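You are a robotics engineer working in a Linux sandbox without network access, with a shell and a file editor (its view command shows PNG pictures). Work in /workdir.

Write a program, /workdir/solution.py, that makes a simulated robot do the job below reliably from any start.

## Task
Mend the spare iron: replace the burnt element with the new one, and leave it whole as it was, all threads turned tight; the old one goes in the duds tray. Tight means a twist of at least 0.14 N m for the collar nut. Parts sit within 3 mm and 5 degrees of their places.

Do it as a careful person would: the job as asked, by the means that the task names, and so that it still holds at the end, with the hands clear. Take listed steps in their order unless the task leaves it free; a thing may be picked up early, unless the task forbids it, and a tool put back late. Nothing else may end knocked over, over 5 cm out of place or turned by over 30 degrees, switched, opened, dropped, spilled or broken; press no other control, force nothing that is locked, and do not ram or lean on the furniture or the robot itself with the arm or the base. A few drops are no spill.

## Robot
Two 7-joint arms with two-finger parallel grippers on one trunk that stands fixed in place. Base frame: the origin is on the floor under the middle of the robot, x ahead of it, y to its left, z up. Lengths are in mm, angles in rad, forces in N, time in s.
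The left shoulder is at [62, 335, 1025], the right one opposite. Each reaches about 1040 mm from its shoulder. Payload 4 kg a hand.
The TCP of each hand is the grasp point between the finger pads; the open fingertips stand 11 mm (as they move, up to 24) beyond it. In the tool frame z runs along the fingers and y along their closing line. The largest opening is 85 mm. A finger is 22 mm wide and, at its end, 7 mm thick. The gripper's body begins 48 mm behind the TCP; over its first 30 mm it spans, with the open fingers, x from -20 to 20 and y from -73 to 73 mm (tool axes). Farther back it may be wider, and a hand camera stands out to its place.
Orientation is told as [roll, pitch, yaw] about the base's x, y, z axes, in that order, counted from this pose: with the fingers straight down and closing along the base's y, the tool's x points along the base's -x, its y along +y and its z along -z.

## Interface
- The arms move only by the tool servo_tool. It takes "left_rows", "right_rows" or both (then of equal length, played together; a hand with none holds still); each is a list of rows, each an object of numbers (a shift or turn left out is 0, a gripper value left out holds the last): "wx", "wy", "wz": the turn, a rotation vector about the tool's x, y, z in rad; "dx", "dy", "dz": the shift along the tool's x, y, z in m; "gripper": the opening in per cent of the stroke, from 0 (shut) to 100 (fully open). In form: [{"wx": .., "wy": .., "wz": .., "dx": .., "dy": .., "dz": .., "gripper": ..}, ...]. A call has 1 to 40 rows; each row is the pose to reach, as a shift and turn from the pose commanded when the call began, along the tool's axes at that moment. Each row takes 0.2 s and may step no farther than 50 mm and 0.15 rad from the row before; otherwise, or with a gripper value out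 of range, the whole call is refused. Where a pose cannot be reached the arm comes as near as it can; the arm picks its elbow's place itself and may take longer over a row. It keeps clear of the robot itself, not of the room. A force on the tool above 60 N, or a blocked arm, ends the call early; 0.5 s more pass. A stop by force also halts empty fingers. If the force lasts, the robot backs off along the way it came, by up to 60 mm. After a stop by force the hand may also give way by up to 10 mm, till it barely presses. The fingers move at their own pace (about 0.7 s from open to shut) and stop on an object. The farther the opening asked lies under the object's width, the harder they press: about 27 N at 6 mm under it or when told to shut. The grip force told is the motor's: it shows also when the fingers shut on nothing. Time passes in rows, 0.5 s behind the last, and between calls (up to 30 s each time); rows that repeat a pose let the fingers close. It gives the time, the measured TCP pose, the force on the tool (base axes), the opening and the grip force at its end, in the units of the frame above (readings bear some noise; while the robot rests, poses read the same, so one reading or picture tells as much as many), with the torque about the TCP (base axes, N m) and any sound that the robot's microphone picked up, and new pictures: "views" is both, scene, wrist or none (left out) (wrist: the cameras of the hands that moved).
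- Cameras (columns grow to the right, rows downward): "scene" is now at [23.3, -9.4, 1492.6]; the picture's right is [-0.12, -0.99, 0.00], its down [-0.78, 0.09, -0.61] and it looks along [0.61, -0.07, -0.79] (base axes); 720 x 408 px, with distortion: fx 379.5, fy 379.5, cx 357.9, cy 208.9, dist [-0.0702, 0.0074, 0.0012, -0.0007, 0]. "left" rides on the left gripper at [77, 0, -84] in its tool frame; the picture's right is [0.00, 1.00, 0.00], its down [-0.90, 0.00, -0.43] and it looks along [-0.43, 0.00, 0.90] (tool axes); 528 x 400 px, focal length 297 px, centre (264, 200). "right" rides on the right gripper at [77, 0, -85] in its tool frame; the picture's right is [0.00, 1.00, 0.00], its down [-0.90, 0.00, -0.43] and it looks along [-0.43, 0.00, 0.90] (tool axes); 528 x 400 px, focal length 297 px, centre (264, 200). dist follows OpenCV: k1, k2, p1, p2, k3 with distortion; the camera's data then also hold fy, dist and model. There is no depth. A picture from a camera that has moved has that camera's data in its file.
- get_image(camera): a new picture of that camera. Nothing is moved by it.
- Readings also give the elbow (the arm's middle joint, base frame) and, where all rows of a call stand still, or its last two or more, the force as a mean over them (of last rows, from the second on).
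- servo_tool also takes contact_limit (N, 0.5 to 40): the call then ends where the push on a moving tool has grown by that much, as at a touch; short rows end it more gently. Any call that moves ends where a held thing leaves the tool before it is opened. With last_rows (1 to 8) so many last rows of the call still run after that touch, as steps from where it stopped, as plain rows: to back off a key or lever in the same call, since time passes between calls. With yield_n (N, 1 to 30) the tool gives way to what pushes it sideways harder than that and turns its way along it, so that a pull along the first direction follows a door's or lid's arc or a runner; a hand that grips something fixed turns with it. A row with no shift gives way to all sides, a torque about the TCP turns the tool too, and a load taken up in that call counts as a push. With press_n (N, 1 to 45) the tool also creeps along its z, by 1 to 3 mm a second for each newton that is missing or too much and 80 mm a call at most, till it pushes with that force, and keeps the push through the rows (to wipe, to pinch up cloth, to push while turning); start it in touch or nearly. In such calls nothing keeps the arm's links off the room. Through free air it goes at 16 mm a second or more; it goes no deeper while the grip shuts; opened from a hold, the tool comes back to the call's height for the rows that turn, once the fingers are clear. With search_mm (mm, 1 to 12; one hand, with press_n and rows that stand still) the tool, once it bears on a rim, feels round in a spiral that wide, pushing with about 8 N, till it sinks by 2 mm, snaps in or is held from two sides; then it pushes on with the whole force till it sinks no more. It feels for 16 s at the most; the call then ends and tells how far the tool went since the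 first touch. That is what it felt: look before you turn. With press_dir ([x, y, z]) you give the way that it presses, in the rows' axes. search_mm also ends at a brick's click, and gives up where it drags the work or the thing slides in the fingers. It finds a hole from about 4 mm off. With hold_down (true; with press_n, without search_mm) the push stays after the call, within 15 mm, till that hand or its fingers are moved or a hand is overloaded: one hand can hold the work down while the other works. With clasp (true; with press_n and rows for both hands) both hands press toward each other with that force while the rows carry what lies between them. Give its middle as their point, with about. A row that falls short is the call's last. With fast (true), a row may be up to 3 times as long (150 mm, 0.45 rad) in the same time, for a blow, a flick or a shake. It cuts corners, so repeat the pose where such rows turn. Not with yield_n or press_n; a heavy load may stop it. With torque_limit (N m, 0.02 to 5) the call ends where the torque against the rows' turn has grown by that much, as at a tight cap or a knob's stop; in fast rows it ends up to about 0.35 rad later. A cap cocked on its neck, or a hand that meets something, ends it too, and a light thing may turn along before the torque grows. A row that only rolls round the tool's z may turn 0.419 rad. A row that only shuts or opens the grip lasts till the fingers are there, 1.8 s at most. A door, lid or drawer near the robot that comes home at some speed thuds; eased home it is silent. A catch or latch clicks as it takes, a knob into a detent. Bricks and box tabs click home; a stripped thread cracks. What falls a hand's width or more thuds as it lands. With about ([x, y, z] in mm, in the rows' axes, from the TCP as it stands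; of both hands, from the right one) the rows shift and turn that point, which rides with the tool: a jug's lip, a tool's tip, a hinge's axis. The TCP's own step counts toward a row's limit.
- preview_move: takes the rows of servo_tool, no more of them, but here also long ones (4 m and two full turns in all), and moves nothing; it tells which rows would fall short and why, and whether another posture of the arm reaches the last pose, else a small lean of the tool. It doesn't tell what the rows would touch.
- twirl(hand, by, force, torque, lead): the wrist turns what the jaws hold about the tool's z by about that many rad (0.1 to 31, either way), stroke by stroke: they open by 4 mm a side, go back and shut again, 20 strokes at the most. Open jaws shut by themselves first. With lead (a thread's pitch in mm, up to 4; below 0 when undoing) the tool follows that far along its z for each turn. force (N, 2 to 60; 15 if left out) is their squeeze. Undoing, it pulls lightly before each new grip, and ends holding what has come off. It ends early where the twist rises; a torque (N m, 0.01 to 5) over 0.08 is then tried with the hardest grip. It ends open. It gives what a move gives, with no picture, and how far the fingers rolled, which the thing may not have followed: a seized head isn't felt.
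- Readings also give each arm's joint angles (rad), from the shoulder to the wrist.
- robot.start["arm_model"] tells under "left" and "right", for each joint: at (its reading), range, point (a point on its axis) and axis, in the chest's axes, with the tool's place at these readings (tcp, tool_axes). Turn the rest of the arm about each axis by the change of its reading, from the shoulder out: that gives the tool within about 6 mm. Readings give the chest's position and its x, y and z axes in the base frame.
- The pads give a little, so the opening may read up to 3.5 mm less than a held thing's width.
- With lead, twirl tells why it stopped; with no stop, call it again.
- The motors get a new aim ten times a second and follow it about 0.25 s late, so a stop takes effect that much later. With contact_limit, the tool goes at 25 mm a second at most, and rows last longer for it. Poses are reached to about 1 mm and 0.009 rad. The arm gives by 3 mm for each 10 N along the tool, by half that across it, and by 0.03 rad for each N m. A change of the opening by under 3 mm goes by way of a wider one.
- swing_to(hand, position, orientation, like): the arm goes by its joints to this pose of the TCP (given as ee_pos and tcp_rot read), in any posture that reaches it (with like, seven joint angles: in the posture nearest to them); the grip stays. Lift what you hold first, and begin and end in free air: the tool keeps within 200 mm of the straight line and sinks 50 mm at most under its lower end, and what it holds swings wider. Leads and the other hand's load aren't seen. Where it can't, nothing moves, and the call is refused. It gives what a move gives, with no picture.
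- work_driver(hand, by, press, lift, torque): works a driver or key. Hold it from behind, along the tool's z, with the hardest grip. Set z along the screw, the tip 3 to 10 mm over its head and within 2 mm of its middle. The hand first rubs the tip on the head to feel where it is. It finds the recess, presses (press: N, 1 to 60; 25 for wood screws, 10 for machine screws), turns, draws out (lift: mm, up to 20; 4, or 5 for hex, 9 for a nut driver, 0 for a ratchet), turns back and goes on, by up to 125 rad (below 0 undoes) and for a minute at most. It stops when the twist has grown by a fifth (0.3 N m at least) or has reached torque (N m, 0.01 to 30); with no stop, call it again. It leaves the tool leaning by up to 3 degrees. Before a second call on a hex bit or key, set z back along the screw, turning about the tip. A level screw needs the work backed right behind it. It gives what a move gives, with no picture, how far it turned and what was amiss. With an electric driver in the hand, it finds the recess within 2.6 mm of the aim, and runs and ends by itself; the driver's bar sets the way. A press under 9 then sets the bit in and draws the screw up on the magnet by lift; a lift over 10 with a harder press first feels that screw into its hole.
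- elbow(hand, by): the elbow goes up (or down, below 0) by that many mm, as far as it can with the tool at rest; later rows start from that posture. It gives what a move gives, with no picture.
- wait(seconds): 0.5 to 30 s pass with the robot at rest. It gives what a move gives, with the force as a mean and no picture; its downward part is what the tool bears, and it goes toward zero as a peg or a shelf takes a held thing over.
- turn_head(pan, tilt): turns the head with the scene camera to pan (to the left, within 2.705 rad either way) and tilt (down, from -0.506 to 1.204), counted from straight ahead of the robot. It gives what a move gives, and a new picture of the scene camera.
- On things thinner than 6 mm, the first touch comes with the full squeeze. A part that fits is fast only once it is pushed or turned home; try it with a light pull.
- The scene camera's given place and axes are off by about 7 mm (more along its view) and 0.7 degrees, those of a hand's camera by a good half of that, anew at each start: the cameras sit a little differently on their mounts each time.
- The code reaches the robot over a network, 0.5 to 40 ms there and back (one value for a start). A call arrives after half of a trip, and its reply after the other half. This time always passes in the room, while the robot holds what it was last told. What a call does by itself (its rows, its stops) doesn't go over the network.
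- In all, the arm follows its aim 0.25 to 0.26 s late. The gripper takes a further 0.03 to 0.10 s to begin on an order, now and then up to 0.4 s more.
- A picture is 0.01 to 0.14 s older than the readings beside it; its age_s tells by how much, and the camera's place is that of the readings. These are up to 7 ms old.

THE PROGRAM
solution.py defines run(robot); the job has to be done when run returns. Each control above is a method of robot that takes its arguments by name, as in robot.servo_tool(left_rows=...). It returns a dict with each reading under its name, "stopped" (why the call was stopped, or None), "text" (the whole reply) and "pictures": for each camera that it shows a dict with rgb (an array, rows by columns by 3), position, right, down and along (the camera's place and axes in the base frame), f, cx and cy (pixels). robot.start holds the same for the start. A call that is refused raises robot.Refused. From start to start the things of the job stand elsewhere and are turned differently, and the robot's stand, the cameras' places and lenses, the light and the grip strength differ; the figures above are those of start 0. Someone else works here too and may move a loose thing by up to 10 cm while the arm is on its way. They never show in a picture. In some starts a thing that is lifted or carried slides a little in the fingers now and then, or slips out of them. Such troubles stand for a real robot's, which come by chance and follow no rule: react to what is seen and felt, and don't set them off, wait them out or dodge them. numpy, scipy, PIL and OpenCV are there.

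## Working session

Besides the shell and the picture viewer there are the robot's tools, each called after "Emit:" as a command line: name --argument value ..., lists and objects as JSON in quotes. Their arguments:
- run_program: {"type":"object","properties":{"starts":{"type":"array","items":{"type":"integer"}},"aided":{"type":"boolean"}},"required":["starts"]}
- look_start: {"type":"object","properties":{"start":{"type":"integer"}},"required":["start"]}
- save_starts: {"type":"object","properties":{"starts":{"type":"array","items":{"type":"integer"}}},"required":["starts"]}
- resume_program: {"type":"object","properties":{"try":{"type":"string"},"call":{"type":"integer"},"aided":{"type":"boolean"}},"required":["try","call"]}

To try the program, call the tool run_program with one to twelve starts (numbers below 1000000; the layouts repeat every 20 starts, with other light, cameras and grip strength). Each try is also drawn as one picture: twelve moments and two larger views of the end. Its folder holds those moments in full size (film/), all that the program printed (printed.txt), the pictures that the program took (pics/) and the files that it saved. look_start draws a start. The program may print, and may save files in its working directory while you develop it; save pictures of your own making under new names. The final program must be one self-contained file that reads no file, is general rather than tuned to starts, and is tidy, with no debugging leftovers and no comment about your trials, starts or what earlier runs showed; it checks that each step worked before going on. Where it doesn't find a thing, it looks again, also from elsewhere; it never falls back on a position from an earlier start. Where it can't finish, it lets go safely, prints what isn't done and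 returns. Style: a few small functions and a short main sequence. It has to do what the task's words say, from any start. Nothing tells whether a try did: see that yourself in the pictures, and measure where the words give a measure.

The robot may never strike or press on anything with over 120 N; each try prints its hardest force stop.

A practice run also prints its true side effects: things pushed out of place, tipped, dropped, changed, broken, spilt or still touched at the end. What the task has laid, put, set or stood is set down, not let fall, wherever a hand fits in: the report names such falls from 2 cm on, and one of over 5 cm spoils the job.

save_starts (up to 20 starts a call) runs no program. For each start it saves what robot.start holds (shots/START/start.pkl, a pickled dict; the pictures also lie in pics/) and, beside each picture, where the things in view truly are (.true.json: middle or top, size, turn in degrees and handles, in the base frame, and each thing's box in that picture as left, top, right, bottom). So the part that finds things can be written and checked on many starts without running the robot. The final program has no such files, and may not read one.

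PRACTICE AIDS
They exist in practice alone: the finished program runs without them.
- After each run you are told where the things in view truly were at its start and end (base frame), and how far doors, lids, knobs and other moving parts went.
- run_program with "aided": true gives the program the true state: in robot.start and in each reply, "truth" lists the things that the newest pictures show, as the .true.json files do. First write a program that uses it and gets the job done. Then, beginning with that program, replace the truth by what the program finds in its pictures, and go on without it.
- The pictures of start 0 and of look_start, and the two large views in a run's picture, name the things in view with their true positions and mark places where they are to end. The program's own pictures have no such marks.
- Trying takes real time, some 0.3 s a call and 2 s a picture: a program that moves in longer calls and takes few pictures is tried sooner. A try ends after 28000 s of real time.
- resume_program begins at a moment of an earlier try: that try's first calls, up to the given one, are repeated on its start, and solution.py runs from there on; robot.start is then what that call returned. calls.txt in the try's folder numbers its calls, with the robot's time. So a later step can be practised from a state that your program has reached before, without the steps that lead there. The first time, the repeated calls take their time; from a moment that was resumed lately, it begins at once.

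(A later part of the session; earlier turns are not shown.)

View /tmp/m0.png

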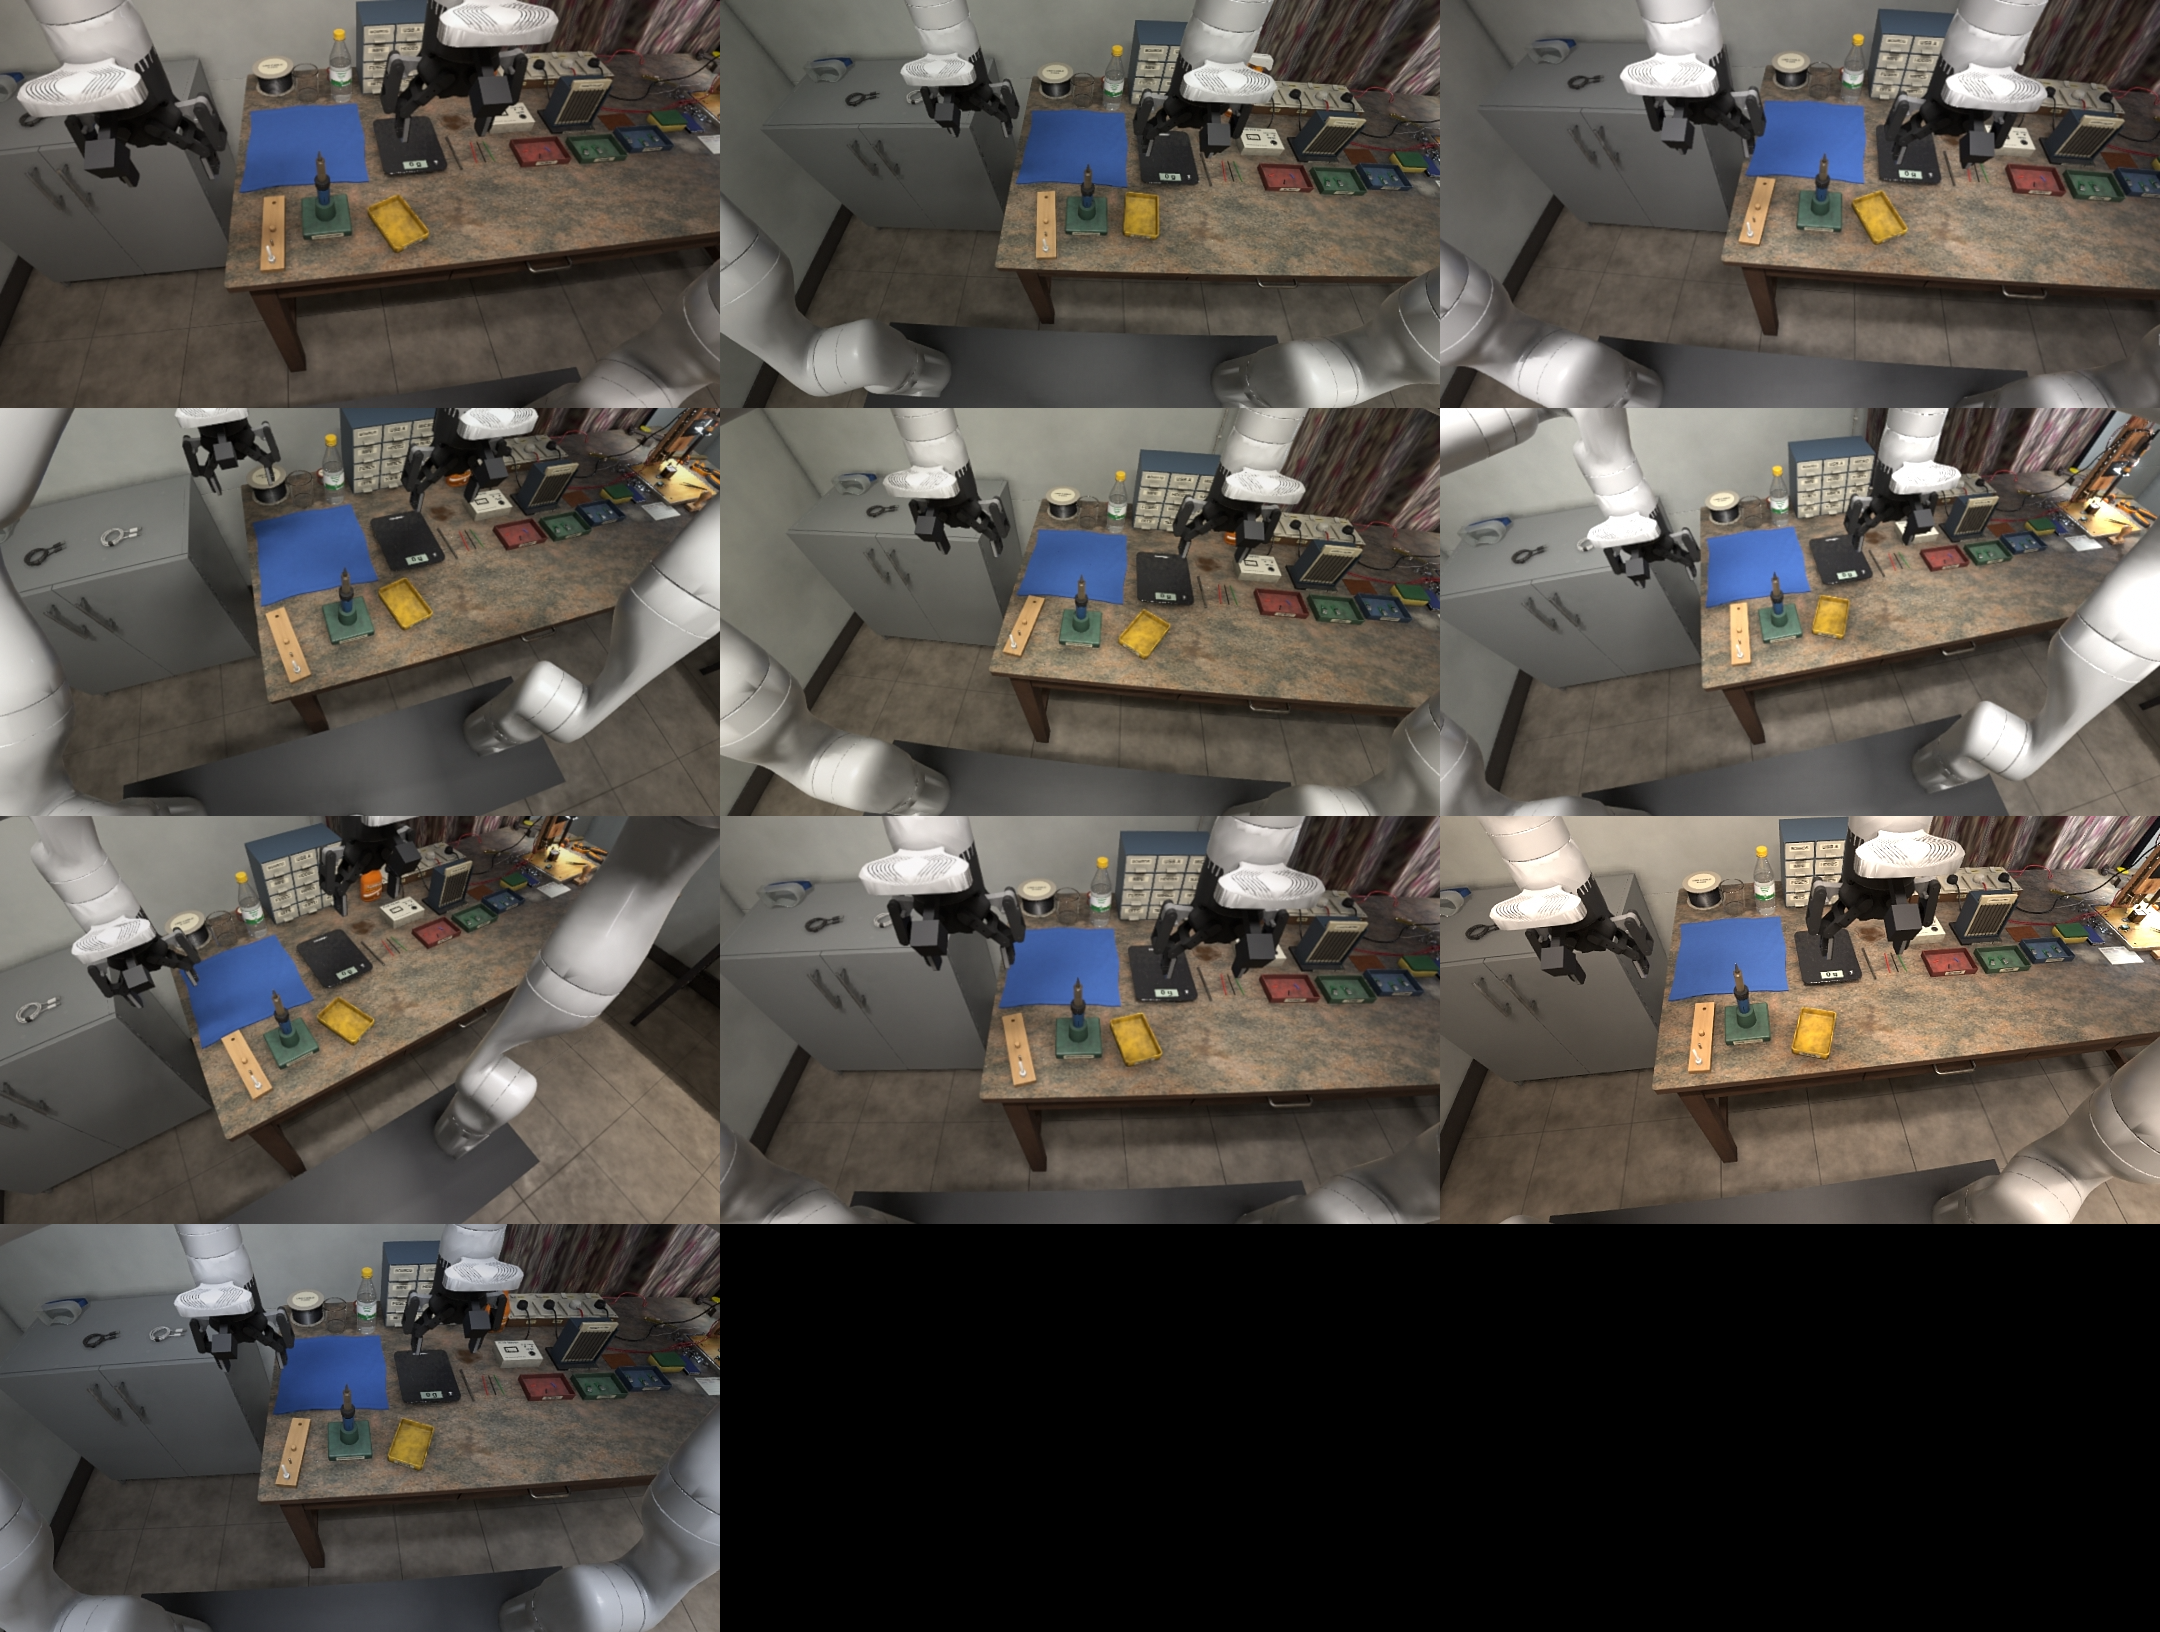

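View /tmp/m1.png

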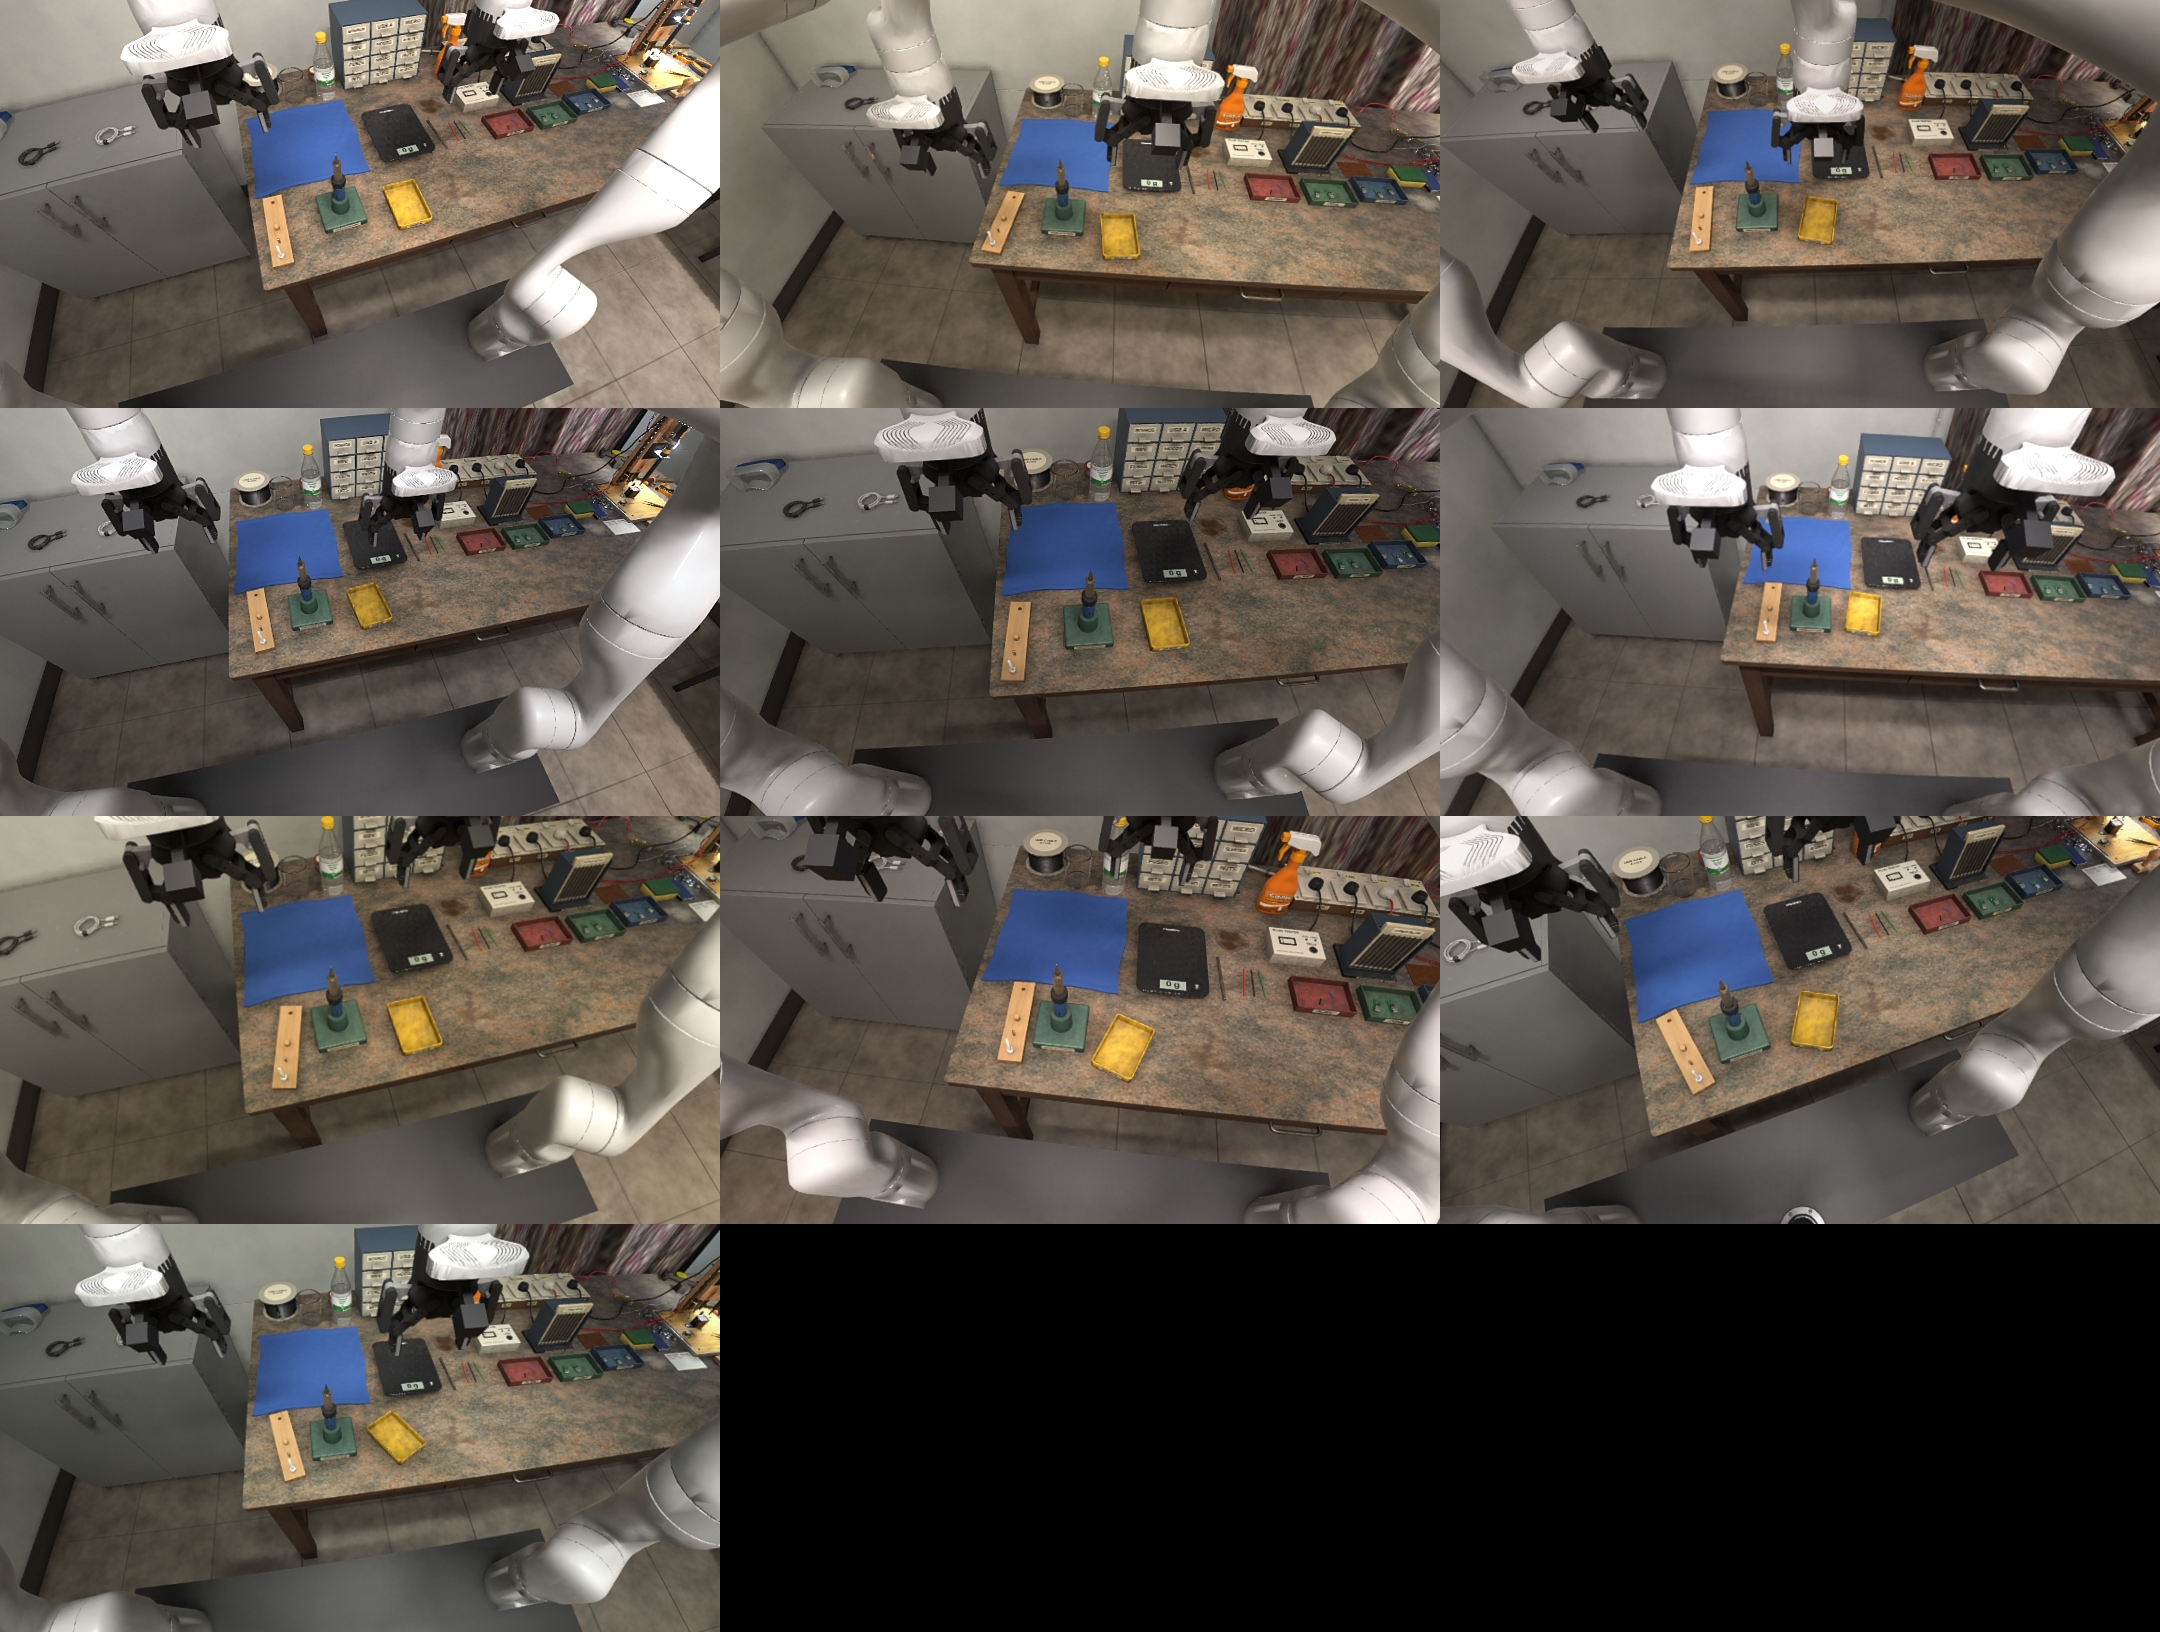

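```bash
cd /workdir; python3 -c "
import json,pickle
for s in range(20):
    T={}
    for c in ['scene','left','right']:
        for t in json.load(open(f'shots/{s}/pics/000_{c}.true.json'))['things']:
            T[t['name']]=t
    st=pickle.load(open(f'shots/{s}/start.pkl','rb'))
    g=lambda n:(T[n].get('centre',T[n].get('top')),T[n].get('yaw')) if n in T else None
    print(s, 'L',st['left_ee_pos'],'R', st['right_ee_pos'], 'nut',g('collar nut'),'blk',g('iron parts block'),'new',g('new element'),'duds',g('duds'))
    for n,t in T.items():
        if n not in ['collar nut','iron parts block','new element','duds','duds tray','spare iron stand','steel barrel','hollow copper bit']: print('    ',t)
"
```

```text
0 L [338.7, 163.3, 1184.1] R [343.8, -152.5, 1211.7] nut ([550.0, -5.0, 913.0], -90.0) blk ([524.0, 116.0, 797.0], -91.0) new ([444.0, 117.0, 819.0], -91.0) duds ([513.0, -166.0, 784.0], -68.0)
1 L [420.5, 185.9, 1118.3] R [349.9, -138.2, 1155.0] nut ([450.0, -5.0, 913.0], -90.0) blk ([424.0, 101.0, 797.0], -85.0) new ([345.0, 94.0, 819.0], -85.0) duds ([456.0, -151.0, 784.0], -96.0)
2 L [343.7, 152.9, 1162.4] R [345.9, -147.6, 1165.3] nut ([500.0, -5.0, 913.0], -90.0) blk ([494.0, 150.0, 797.0], -94.0) new ([414.0, 156.0, 819.0], -94.0) duds ([493.0, -152.0, 784.0], -64.0)
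3 L [541.9, 42.0, 1123.1] R [375.0, -266.1, 1148.0] nut ([400.0, -105.0, 913.0], -90.0) blk ([379.0, 53.0, 797.0], -81.0) new ([300.0, 40.0, 819.0], -81.0) duds ([408.0, -260.0, 784.0], -77.0)
     {'name': 'bench rag', 'centre': [673.0, -66.0, 783.0], 'corners': [[828.0, -229.0, 784.0], [830.0, 95.0, 783.0], [507.0, 103.0, 784.0], [505.0, -220.0, 783.0]], 'top_z': 785.0, 'own_corners': [[507.0, 103.0, 784.0], [505.0, -220.0, 783.0], [828.0, -229.0, 784.0], [830.0, 95.0, 783.0]], 'lies_open': 1.0, 'box': [282, 196, 491, 340]}
     {'name': 'parts scale tare button', 'centre': [536.0, -400.0, 799.0], 'handles': [[536.0, -400.0, 801.0]], 'moves': 'slides', 'axis': [0.0, 0.0, -1.0], 'now': -0.0, 'shut_open': [0.0, 2.0], 'box': [177, 212, 188, 222]}
     {'name': 'lid', 'centre': [870.0, -185.0, 990.0], 'size': [32.0, 32.0, 13.0], 'yaw': -90.0, 'tilt': 0, 'foot_top_z': [983.0, 996.0]}
     {'name': 'parts scale', 'centre': [622.0, -345.0, 789.0], 'size': [170.0, 220.0, 18.0], 'yaw': -90.0, 'tilt': 0, 'foot_top_z': [780.0, 798.0], 'box': [164, 203, 268, 306]}
4 L [400.3, 226.5, 1146.0] R [423.9, -178.2, 1152.4] nut ([500.0, 45.0, 913.0], -90.0) blk ([498.0, 202.0, 797.0], -99.0) new ([419.0, 214.0, 819.0], -99.0) duds ([498.0, -129.0, 784.0], -123.0)
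     {'name': 'parts scale tare button', 'centre': [636.0, -250.0, 799.0], 'handles': [[636.0, -250.0, 801.0]], 'moves': 'slides', 'axis': [0.0, 0.0, -1.0], 'now': -0.0, 'shut_open': [0.0, 2.0], 'box': [216, 237, 226, 247]}
5 L [434.2, 151.1, 1096.4] R [390.9, -242.5, 1146.9] nut ([500.0, -55.0, 913.0], -90.0) blk ([494.0, 59.0, 797.0], -93.0) new ([414.0, 63.0, 819.0], -93.0) duds ([492.0, -204.0, 784.0], -114.0)
     {'name': 'parts scale tare button', 'centre': [636.0, -350.0, 799.0], 'handles': [[636.0, -350.0, 801.0]], 'moves': 'slides', 'axis': [0.0, 0.0, -1.0], 'now': -0.0, 'shut_open': [0.0, 2.0], 'box': [202, 252, 212, 261]}
6 L [455.2, 64.2, 1096.3] R [368.2, -275.3, 1196.0] nut ([450.0, -105.0, 913.0], -90.0) blk ([455.0, 16.0, 797.0], -85.0) new ([375.0, 10.0, 819.0], -85.0) duds ([440.0, -259.0, 784.0], -70.0)
     {'name': 'bench rag', 'centre': [723.0, -66.0, 783.0], 'corners': [[878.0, -229.0, 784.0], [880.0, 95.0, 783.0], [557.0, 103.0, 784.0], [555.0, -220.0, 783.0]], 'top_z': 785.0, 'own_corners': [[557.0, 103.0, 784.0], [555.0, -220.0, 783.0], [878.0, -229.0, 784.0], [880.0, 95.0, 783.0]], 'lies_open': 1.0, 'box': [285, 212, 465, 338]}
7 L [351.4, 133.9, 1189.0] R [338.3, -164.5, 1179.2] nut ([500.0, -5.0, 913.0], -90.0) blk ([477.0, 140.0, 797.0], -76.0) new ([399.0, 121.0, 819.0], -76.0) duds ([492.0, -142.0, 784.0], -76.0)
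8 L [408.9, 210.7, 1141.8] R [349.4, -139.6, 1203.1] nut ([550.0, 45.0, 913.0], -90.0) blk ([529.0, 156.0, 797.0], -92.0) new ([449.0, 160.0, 819.0], -92.0) duds ([503.0, -118.0, 784.0], -108.0)
9 L [435.8, 146.5, 1127.3] R [428.3, -167.0, 1149.4] nut ([500.0, -5.0, 913.0], -90.0) blk ([480.0, 136.0, 797.0], -99.0) new ([401.0, 148.0, 819.0], -99.0) duds ([478.0, -162.0, 784.0], -114.0)
     {'name': 'parts scale tare button', 'centre': [636.0, -300.0, 799.0], 'handles': [[636.0, -300.0, 801.0]], 'moves': 'slides', 'axis': [0.0, 0.0, -1.0], 'now': -0.0, 'shut_open': [0.0, 2.0], 'box': [183, 234, 194, 243]}
10 L [372.4, 53.0, 1183.3] R [412.3, -354.8, 1124.9] nut ([450.0, -105.0, 913.0], -90.0) blk ([442.0, 61.0, 797.0], -91.0) new ([362.0, 63.0, 819.0], -91.0) duds ([415.0, -273.0, 784.0], -91.0)
     {'name': 'parts scale tare button', 'centre': [586.0, -400.0, 799.0], 'handles': [[586.0, -400.0, 801.0]], 'moves': 'slides', 'axis': [0.0, 0.0, -1.0], 'now': -0.0, 'shut_open': [0.0, 2.0], 'box': [229, 226, 240, 236]}
     {'name': 'flux brush', 'centre': [634.0, -464.0, 784.0], 'size': [128.0, 8.0, 8.0], 'yaw': 3.0, 'tilt': 15, 'foot_top_z': [779.0, 789.0], 'box': [192, 217, 207, 281]}
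     {'name': 'parts scale', 'centre': [672.0, -345.0, 789.0], 'size': [170.0, 220.0, 18.0], 'yaw': -90.0, 'tilt': 0, 'foot_top_z': [780.0, 798.0], 'box': [217, 217, 321, 319]}
     {'name': 'solid-core lead', 'centre': [630.0, -542.0, 782.0], 'size': [80.0, 4.0, 4.0], 'yaw': -1.0, 'tilt': 0, 'foot_top_z': [780.0, 784.0], 'box': [151, 228, 156, 248]}
11 L [391.3, 241.5, 1116.6] R [371.7, -58.1, 1179.0] nut ([550.0, 95.0, 913.0], -90.0) blk ([526.0, 253.0, 797.0], -97.0) new ([446.0, 263.0, 819.0], -97.0) duds ([499.0, -52.0, 784.0], -84.0)
12 L [441.5, 317.0, 1119.9] R [373.7, -43.5, 1096.6] nut ([450.0, 95.0, 913.0], -90.0) blk ([439.0, 245.0, 797.0], -86.0) new ([359.0, 239.0, 819.0], -86.0) duds ([422.0, -68.0, 784.0], -101.0)
     {'name': 'parts scale tare button', 'centre': [586.0, -200.0, 799.0], 'handles': [[586.0, -200.0, 801.0]], 'moves': 'slides', 'axis': [0.0, 0.0, -1.0], 'now': -0.0, 'shut_open': [0.0, 2.0], 'box': [160, 254, 172, 264]}
     {'name': 'parts scale', 'centre': [672.0, -145.0, 789.0], 'size': [170.0, 220.0, 18.0], 'yaw': -90.0, 'tilt': 0, 'foot_top_z': [780.0, 798.0], 'box': [155, 244, 256, 344]}
13 L [426.6, 171.6, 1152.5] R [417.7, -192.1, 1096.5] nut ([500.0, -5.0, 913.0], -90.0) blk ([501.0, 131.0, 797.0], -86.0) new ([421.0, 125.0, 819.0], -86.0) duds ([479.0, -167.0, 784.0], -83.0)
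     {'name': 'parts scale tare button', 'centre': [636.0, -300.0, 799.0], 'handles': [[636.0, -300.0, 801.0]], 'moves': 'slides', 'axis': [0.0, 0.0, -1.0], 'now': -0.0, 'shut_open': [0.0, 2.0], 'box': [188, 256, 200, 266]}
     {'name': 'parts scale', 'centre': [722.0, -245.0, 789.0], 'size': [170.0, 220.0, 18.0], 'yaw': -90.0, 'tilt': 0, 'foot_top_z': [780.0, 798.0], 'box': [175, 247, 281, 345]}
     {'name': 'flux brush', 'centre': [684.0, -364.0, 784.0], 'size': [128.0, 8.0, 8.0], 'yaw': 3.0, 'tilt': 15, 'foot_top_z': [779.0, 789.0], 'box': [155, 247, 170, 307]}
14 L [362.2, 102.3, 1165.1] R [389.8, -243.5, 1140.1] nut ([400.0, -55.0, 913.0], -90.0) blk ([378.0, 110.0, 797.0], -94.0) new ([298.0, 116.0, 819.0], -94.0) duds ([393.0, -236.0, 784.0], -88.0)
     {'name': 'parts scale tare button', 'centre': [536.0, -350.0, 799.0], 'handles': [[536.0, -350.0, 801.0]], 'moves': 'slides', 'axis': [0.0, 0.0, -1.0], 'now': -0.0, 'shut_open': [0.0, 2.0], 'box': [194, 204, 205, 214]}
     {'name': 'parts scale', 'centre': [622.0, -295.0, 789.0], 'size': [170.0, 220.0, 18.0], 'yaw': -90.0, 'tilt': 0, 'foot_top_z': [780.0, 798.0], 'box': [181, 194, 285, 299]}
     {'name': 'flux brush', 'centre': [584.0, -414.0, 784.0], 'size': [128.0, 8.0, 8.0], 'yaw': 3.0, 'tilt': 15, 'foot_top_z': [779.0, 789.0], 'box': [157, 195, 176, 260]}
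15 L [357.6, 116.7, 1169.7] R [328.4, -183.8, 1220.1] nut ([550.0, -5.0, 913.0], -90.0) blk ([555.0, 108.0, 797.0], -90.0) new ([475.0, 108.0, 819.0], -90.0) duds ([560.0, -149.0, 784.0], -99.0)
16 L [369.3, 71.3, 1188.9] R [403.8, -219.4, 1157.8] nut ([400.0, -55.0, 913.0], -90.0) blk ([379.0, 62.0, 797.0], -102.0) new ([300.0, 79.0, 819.0], -102.0) duds ([361.0, -220.0, 784.0], -89.0)
     {'name': 'parts scale tare button', 'centre': [536.0, -350.0, 799.0], 'handles': [[536.0, -350.0, 801.0]], 'moves': 'slides', 'axis': [0.0, 0.0, -1.0], 'now': -0.0, 'shut_open': [0.0, 2.0], 'box': [177, 196, 188, 206]}
     {'name': 'parts scale', 'centre': [622.0, -295.0, 789.0], 'size': [170.0, 220.0, 18.0], 'yaw': -90.0, 'tilt': 0, 'foot_top_z': [780.0, 798.0], 'box': [165, 186, 268, 292]}
17 L [304.2, 221.7, 1224.1] R [458.3, -35.6, 1151.8] nut ([400.0, 95.0, 913.0], -90.0) blk ([405.0, 193.0, 797.0], -88.0) new ([325.0, 191.0, 819.0], -88.0) duds ([365.0, -41.0, 784.0], -111.0)
     {'name': 'parts scale tare button', 'centre': [536.0, -200.0, 799.0], 'handles': [[536.0, -200.0, 801.0]], 'moves': 'slides', 'axis': [0.0, 0.0, -1.0], 'now': -0.0, 'shut_open': [0.0, 2.0], 'box': [156, 160, 168, 171]}
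     {'name': 'parts scale', 'centre': [622.0, -145.0, 789.0], 'size': [170.0, 220.0, 18.0], 'yaw': -90.0, 'tilt': 0, 'foot_top_z': [780.0, 798.0], 'box': [143, 149, 253, 266]}
     {'name': 'lid', 'centre': [870.0, 15.0, 990.0], 'size': [32.0, 32.0, 13.0], 'yaw': -90.0, 'tilt': 0, 'foot_top_z': [983.0, 996.0]}
18 L [348.5, 141.2, 1170.2] R [333.2, -174.8, 1194.1] nut ([350.0, -5.0, 913.0], -90.0) blk ([354.0, 116.0, 797.0], -78.0) new ([275.0, 99.0, 819.0], -78.0) duds ([321.0, -172.0, 784.0], -120.0)
     {'name': 'parts scale tare button', 'centre': [486.0, -300.0, 799.0], 'handles': [[486.0, -300.0, 801.0]], 'moves': 'slides', 'axis': [0.0, 0.0, -1.0], 'now': -0.0, 'shut_open': [0.0, 2.0], 'box': [192, 198, 202, 207]}
19 L [416.9, 193.7, 1145.1] R [343.5, -152.9, 1180.8] nut ([450.0, -5.0, 913.0], -90.0) blk ([452.0, 112.0, 797.0], -79.0) new ([373.0, 97.0, 819.0], -79.0) duds ([431.0, -164.0, 784.0], -60.0)
```

```bash
mkdir -p /workdir/dev; cd /workdir; cat > dev/lib.py <<'EOF'
import numpy as np, cv2, pickle
from scipy.spatial.transform import Rotation as Rot
R0 = np.diag([-1.0, 1.0, -1.0])
def rpy2R(rpy): return Rot.from_euler('xyz', rpy).as_matrix() @ R0
def R2rpy(R): return Rot.from_matrix(R @ R0).as_euler('xyz')
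def ori(yaw=0.0, pitch=0.0, roll=0.0):
    return Rot.from_euler('z', yaw).as_matrix() @ Rot.from_euler('y', pitch).as_matrix() @ Rot.from_euler('z', roll).as_matrix() @ R0
class Arm:
    def __init__(s, robot, hand, st):
        s.robot, s.hand, s.st = robot, hand, st
    def take(s, r, tag=''):
        s.st.update(r); s.last = r
        print(f"[{s.hand} {tag}] t={r.get('clock')} p={np.round(s.p,1)} rpy={s.st[s.hand+'_tcp_rot']} F={s.F} T={s.st[s.hand+'_wrist_torque']} w={s.w} gf={s.st[s.hand+'_gripper_force']} stop={r.get('stopped')}")
        extra=[l for l in r['text'].split('\n') if not l.startswith(('left_','right_','clock','chest','head'))]
        if extra: print('      ', extra)
        return r
    @property
    def p(s): return np.array(s.st[s.hand + '_ee_pos'], float)
    @property
    def R(s): return rpy2R(s.st[s.hand + '_tcp_rot'])
    @property
    def F(s): return np.array(s.st[s.hand + '_contact_force'], float)
    @property
    def w(s): return s.st[s.hand + '_gripper_width']
    @property
    def q(s): return s.st[s.hand + '_joint angles']
    def rows(s, p=None, R=None, grip=None, step=40.0, astep=0.14):
        p = s.p if p is None else np.array(p, float)
        R = s.R if R is None else R
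        d = s.R.T @ (p - s.p); w = Rot.from_matrix(s.R.T @ R).as_rotvec()
        n = max(1, int(np.ceil(np.linalg.norm(d) / step)), int(np.ceil(np.linalg.norm(w) / astep)))
        rows = []
        for i in range(1, n + 1):
            a = i / n
            row = dict(zip(('dx', 'dy', 'dz', 'wx', 'wy', 'wz'), map(float, np.r_[d * a / 1000, w * a])))
            if grip is not None: row['gripper'] = float(np.clip(grip / 85 * 100, 0, 100))
            rows.append(row)
        return rows
    def move(s, p=None, R=None, grip=None, step=40.0, astep=0.14, hold=0, tag='move', **kw):
        rows = s.rows(p, R, grip, step, astep)
        rows += [rows[-1]] * hold
        return s.take(s.robot.servo_tool(**{s.hand + '_rows': rows}, **kw), tag)
    def grip(s, mm, **kw):
        return s.take(s.robot.servo_tool(**{s.hand + '_rows': [{'gripper': float(np.clip(mm / 85 * 100, 0, 100))}]}, **kw), 'grip')
    def still(s, n=3, tag='still', **kw):
        return s.take(s.robot.servo_tool(**{s.hand + '_rows': [{'dx':0.0}]*n}, **kw), tag)
    def pic(s, name=None, cam=None):
        cam = cam or s.hand
        r = s.robot.get_image(camera=cam)
        P = r['pictures'][cam]
        if name:
            cv2.imwrite(name + '.png', P['rgb'][:, :, ::-1])
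            pickle.dump(dict(P=P, p=s.p, R=s.R, w=s.w, truth=r.get('truth')), open(name + '.pkl', 'wb'))
        return P
def truth(r):
    T = r.get('truth')
    return T
EOF
cat > dev/e1.py <<'EOF'
def run(robot):
    st = dict(robot.start)
    print(robot.start['truth'])
    L = Arm(robot, 'left', st); Rr = Arm(robot, 'right', st)
    iron = np.array([500, -5, 0.])
    Rr.move([350, -350, 1150], ori())
    L.move([500, -5, 1060], ori()); L.pic('a0')
    L.move([500, -5, 1035], ori()); L.pic('a1')
    L.move([494, 150, 1000], ori()); L.pic('a2')
    L.move([450, 153, 900], ori()); L.pic('a3')
    L.move([550, 147, 880], ori()); L.pic('a4')
    L.move([450, 120, 1050], ori())
    R = ori(-1.0, -1.1)
    z = R[:, 2]
    L.move(iron + [0, 0, 960] - z * 110, R); L.pic('a5'); print(L.q)
    R = ori(-1.0, -1.57)
    z = R[:, 2]
    L.move(iron + [0, 0, 1000] - z * 80, R); L.pic('a6'); print(L.q)
    L.move(iron + [0, 0, 1000] - z * 50, R); L.pic('a7'); print(L.q)
    L.pic('s0', 'scene')
    print(L.last['text'])
EOF
cat dev/lib.py dev/e1.py > solution.py
```

```text
(no output)
```

Emit:
run_program --starts '[2]' --aided true

```text
start 2: the program ran to its end; ended at 18 s after 19 calls; force stops 0; side effects: none; picture: runs/002_start2/film.png
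truly, at the start (base frame, mm): hollow copper bit middle [500.0, -5.0, 964.0], turned -90.0 degrees; steel barrel middle [500.0, -5.0, 945.0], turned -90.0 degrees; new element middle [414.0, 156.0, 819.0], turned -94.0 degrees; collar nut middle [500.0, -5.0, 913.0], turned -90.0 degrees; duds top [493.0, -152.0, 784.0], turned -64.0 degrees; iron parts block middle [494.0, 150.0, 797.0], turned -94.0 degrees; duds tray middle [493.0, -152.0, 792.0], turned -64.0 degrees; spare iron stand middle [500.0, -5.0, 847.0], turned -90.0 degrees
truly, at the end (base frame, mm): hollow copper bit middle [500.0, -5.0, 964.0], turned -90.0 degrees; steel barrel middle [500.0, -5.0, 945.0], turned -90.0 degrees; new element middle [414.0, 156.0, 819.0], turned -94.0 degrees; collar nut middle [500.0, -5.0, 913.0], turned -90.0 degrees; duds top [493.0, -152.0, 784.0], turned -64.0 degrees; spare iron stand middle [500.0, -5.0, 847.0], turned -90.0 degrees; iron parts block middle [494.0, 150.0, 797.0], turned -94.0 degrees; duds tray middle [493.0, -152.0, 792.0], turned -64.0 degrees; bench rag middle [773.0, 34.0, 783.0], its own corners [[607.0, 203.0, 784.0], [605.0, -120.0, 783.0], [928.0, -129.0, 784.0], [931.0, 195.0, 783.0]], 100% lying open
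truly, parts that move: parts scale tare button slides from 0 (shut) to 2 (open) mm: -0 at the start, -0 to -0 on the way, -0 at the end
nts allow a turn about the tool's z of: [1.396, -6.283]"]
[left move] t=9.8 p=[549.2 148.5 878.3] rpy=[0.0, 0.001, 0.0] F=[ 0.4 -0.1  0.8] T=[0.0, -0.01, 0.02] w=85.2 gf=0.0 stop=None
       ["left joints allow a turn about the tool's z of: [1.047, -6.283]"]
[left move] t=11.6 p=[ 449.9  117.6 1052.1] rpy=[0.0, -0.004, 0.0] F=[0.3 0.  0.8] T=[0.0, -0.01, -0.01] w=85.2 gf=0.0 stop=None
       ["left joints allow a turn about the tool's z of: [1.396, -5.934]"]
[left move] t=15.2 p=[ 446.    78.2 1008.5] rpy=[0.0, -1.1, -1.0] F=[0.4 0.3 0. ] T=[0.02, 0.0, 0.01] w=85.2 gf=0.1 stop=None
       ["left joints allow a turn about the tool's z of: [0.175, -6.283]"]
[-0.752, 0.475, -1.084, 2.424, 0.88, -0.476, 3.065]
[left move] t=17.1 p=[ 454.4   71.  1005.3] rpy=[-0.012, -1.311, -0.991] F=[-1.3  0.9 -0.1] T=[0.0, 0.0, -0.01] w=85.2 gf=0.1 stop=None
       ['left hand out of reach, approached as far as the arm can: row 3 (row 3: joint 4, 7 at its end (1 is at the shoulder); short by 6.0 mm and 0.14 rad)', "left joints allow a turn about the tool's z of: [0.0, -6.283]"]
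[-0.059, 0.49, -0.11, 2.532, 0.993, -1.199, 3.063]
[left move] t=18.1 p=[ 461.3   62.4 1004.1] rpy=[-0.019, -1.37, -0.991] F=[-0.5  0.7  0.2] T=[0.05, 0.03, 0.02] w=85.2 gf=0.1 stop=None
       ['left hand out of reach, approached as far as the arm can: row 1 (row 1: joint 4, 7 at its end (1 is at the shoulder); short by 9.0 mm and 0.07 rad)', "left joints allow a turn about the tool's z of: [0.0, -6.283]"]
[0.131, 0.565, 0.122, 2.531, 0.998, -1.398, 3.058]
clock: 18.1
left_ee_pos: [461.3, 62.4, 1004.1]
left_tcp_rot: [-0.019, -1.37, -0.991]
left_contact_force: [-0.5, 0.7, 0.2]
left_wrist_torque: [0.05, 0.03, 0.02]
left_gripper_width: 85.2
left_gripper_force: 0.1
left_joint angles: [0.131, 0.565, 0.122, 2.531, 0.998, -1.398, 3.058]
left_elbow: [286.3, 307.7, 1378.8]
left hand out of reach, approached as far as the arm can: row 1 (row 1: joint 4, 7 at its end (1 is at the shoulder); short by 9.0 mm and 0.07 rad)
right_ee_pos: [349.0, -348.9, 1148.9]
right_tcp_rot: [0.0, -0.001, 0.0]
right_contact_force: [0.8, -0.7, 0.2]
right_wrist_torque: [-0.04, -0.03, 0.04]
right_gripper_width: 85.3
right_gripper_force: 0.1
right_joint angles: [1.028, -0.15, 0.937, 1.609, 0.12, 1.621, 3.053]
right_elbow: [36.8, -382.9, 1442.4]
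left joints allow a turn about the tool's z of: [0.0, -6.283]
chest position: [-0.0, 0.0, 1024.7]
chest axes: [[1.0, 0.0, 0.0], [0.0, 1.0, 0.0], [0.0, 0.0, 1.0]]
head pan, tilt: [0.086, 0.958]
```

```bash
cd /workdir; ls runs/002_start2 ; head -c 2500 runs/002_start2/printed.txt; cat > dev/mont.py <<'EOF'
import sys, cv2, numpy as np
def mont(files, out, cols=3, scale=1.0, crop=None):
    ims=[]
    for f in files:
        im=cv2.imread(f)
        if crop: im=im[crop[1]:crop[3],crop[0]:crop[2]]
        im=cv2.resize(im,None,fx=scale,fy=scale,interpolation=cv2.INTER_CUBIC if scale>1 else cv2.INTER_AREA)
        cv2.putText(im,f.split('/')[-2][:12]+'/'+f.split('/')[-1][:-4],(3,12),0,0.4,(0,255,255),1)
        ims.append(im)
    h=max(i.shape[0] for i in ims); w=max(i.shape[1] for i in ims)
    rows=(len(ims)+cols-1)//cols
    W=np.zeros((rows*h,cols*w,3),np.uint8)
    for k,im in enumerate(ims):
        W[(k//cols)*h:(k//cols)*h+im.shape[0],(k%cols)*w:(k%cols)*w+im.shape[1]]=im
    cv2.imwrite(out,W)
if __name__=='__main__':
    import argparse
    a=argparse.ArgumentParser(); a.add_argument('files',nargs='+'); a.add_argument('-o',default='/tmp/m.png'); a.add_argument('-c',type=int,default=3); a.add_argument('-s',type=float,default=1.0); a.add_argument('-x',default=None)
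    a=a.parse_args(); mont(a.files,a.o,a.c,a.s,[int(v) for v in a.x.split(',')] if a.x else None)
EOF
python3 dev/mont.py runs/002_start2/a?.png -c 3
```

```text
a0.pkl
a0.png
a1.pkl
a1.png
a2.pkl
a2.png
a3.pkl
a3.png
a4.pkl
a4.png
a5.pkl
a5.png
a6.pkl
a6.png
a7.pkl
a7.png
calls.txt
film
film.png
pics
printed.txt
s0.pkl
s0.png
solution.py
[{'name': 'hollow copper bit', 'centre': [500.0, -5.0, 964.0], 'size': [12.0, 12.0, 75.0], 'yaw': -90.0, 'tilt': 0, 'foot_top_z': [926.0, 1001.0]}, {'name': 'steel barrel', 'centre': [500.0, -5.0, 945.0], 'size': [22.0, 22.0, 62.0], 'yaw': -90.0, 'tilt': 0, 'foot_top_z': [914.0, 976.0]}, {'name': 'new element', 'centre': [414.0, 156.0, 819.0], 'size': [14.0, 14.0, 66.0], 'yaw': -94.0, 'tilt': 0, 'foot_top_z': [786.0, 852.0]}, {'name': 'collar nut', 'centre': [500.0, -5.0, 913.0], 'size': [32.0, 32.0, 18.0], 'yaw': -90.0, 'tilt': 0, 'foot_top_z': [904.0, 922.0]}, {'name': 'duds', 'top': [493.0, -152.0, 784.0], 'size': [84.0, 124.0], 'yaw': -64.0}, {'name': 'iron parts block', 'centre': [494.0, 150.0, 797.0], 'size': [50.0, 200.0, 34.0], 'yaw': -94.0, 'tilt': 0, 'foot_top_z': [780.0, 814.0]}, {'name': 'duds tray', 'centre': [493.0, -152.0, 792.0], 'size': [90.0, 130.0, 25.0], 'yaw': -64.0, 'tilt': 0, 'foot_top_z': [780.0, 805.0]}, {'name': 'spare iron stand', 'centre': [500.0, -5.0, 847.0], 'size': [110.0, 110.0, 134.0], 'yaw': -90.0, 'tilt': 0, 'foot_top_z': [780.0, 914.0]}]
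[right move] t=3.3 p=[ 349.1 -348.9 1148.7] rpy=[0.001, 0.001, 0.0] F=[ 0.8 -0.3 -0.2] T=[-0.03, 0.0, 0.0] w=85.3 gf=0.1 stop=None
       ["right joints allow a turn about the tool's z of: [6.109, 0.0]"]
[left move] t=5.2 p=[ 500.8   -6.3 1059.8] rpy=[0.002, 0.003, 0.0] F=[ 0.1 -0.6 -0.1] T=[0.04, 0.0, 0.0] w=85.2 gf=0.1 stop=None
       ["left joints allow a turn about the tool's z of: [0.873, -5.934]"]
[left move] t=6.0 p=[ 500.5   -3.5 1035.6] rpy=[0.0, 0.0, 0.0] F=[ 0.3 -0.4  0.7] T=[0.02, -0.02, -0.02] w=85.2 gf=0.0 stop=None
       ["left joints allow a turn about the tool's z of: [0.873, -5.934]"]
[left move] t=7.3 p=[491.8 150.1 999.7] rpy=[-0.004, 0.0, 0.0] F=[-0.5 -0.1  0.9] T=[0.0, -0.01, -0.01] w=85.2 gf=0.2 stop=None
       ["left joints allow a turn about the tool's z of: [1.222, -6.283]"]
[left move] t=8.5 p=[452.  152.4 900.7] rpy=[0.0, -0.001, -0.002] F=[-0.3 -0.6  0.3] T=[0.01, 0.01, 0.0] w=85.2 gf=0.2 stop=None
       ["left joints allow a turn about the tool's z of: [1.396, -6.283]"]
[left move] t=9.8 p=[549.2 148.5 878.3] rpy=[0.0, 0.001, 0.0] F=[ 0.4 -0.1  0.8] T=[0.0, -0.01, 0.02] w=85.2 gf=0.0 stop=None
       ["left joints allow a turn about the tool's z of: [1.047, -6.283]"]
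[left move] t=11.6 p=[ 449.9  117.6 1052.1] rpy=[0.0, -0.004, 0.0] F=[0.3 0.  0.8] T=[0.0, -0.01, -0.01] w=85.2 gf=0.0 stop=None
       ["left joints allow a turn about the tool's z of: [1.
```

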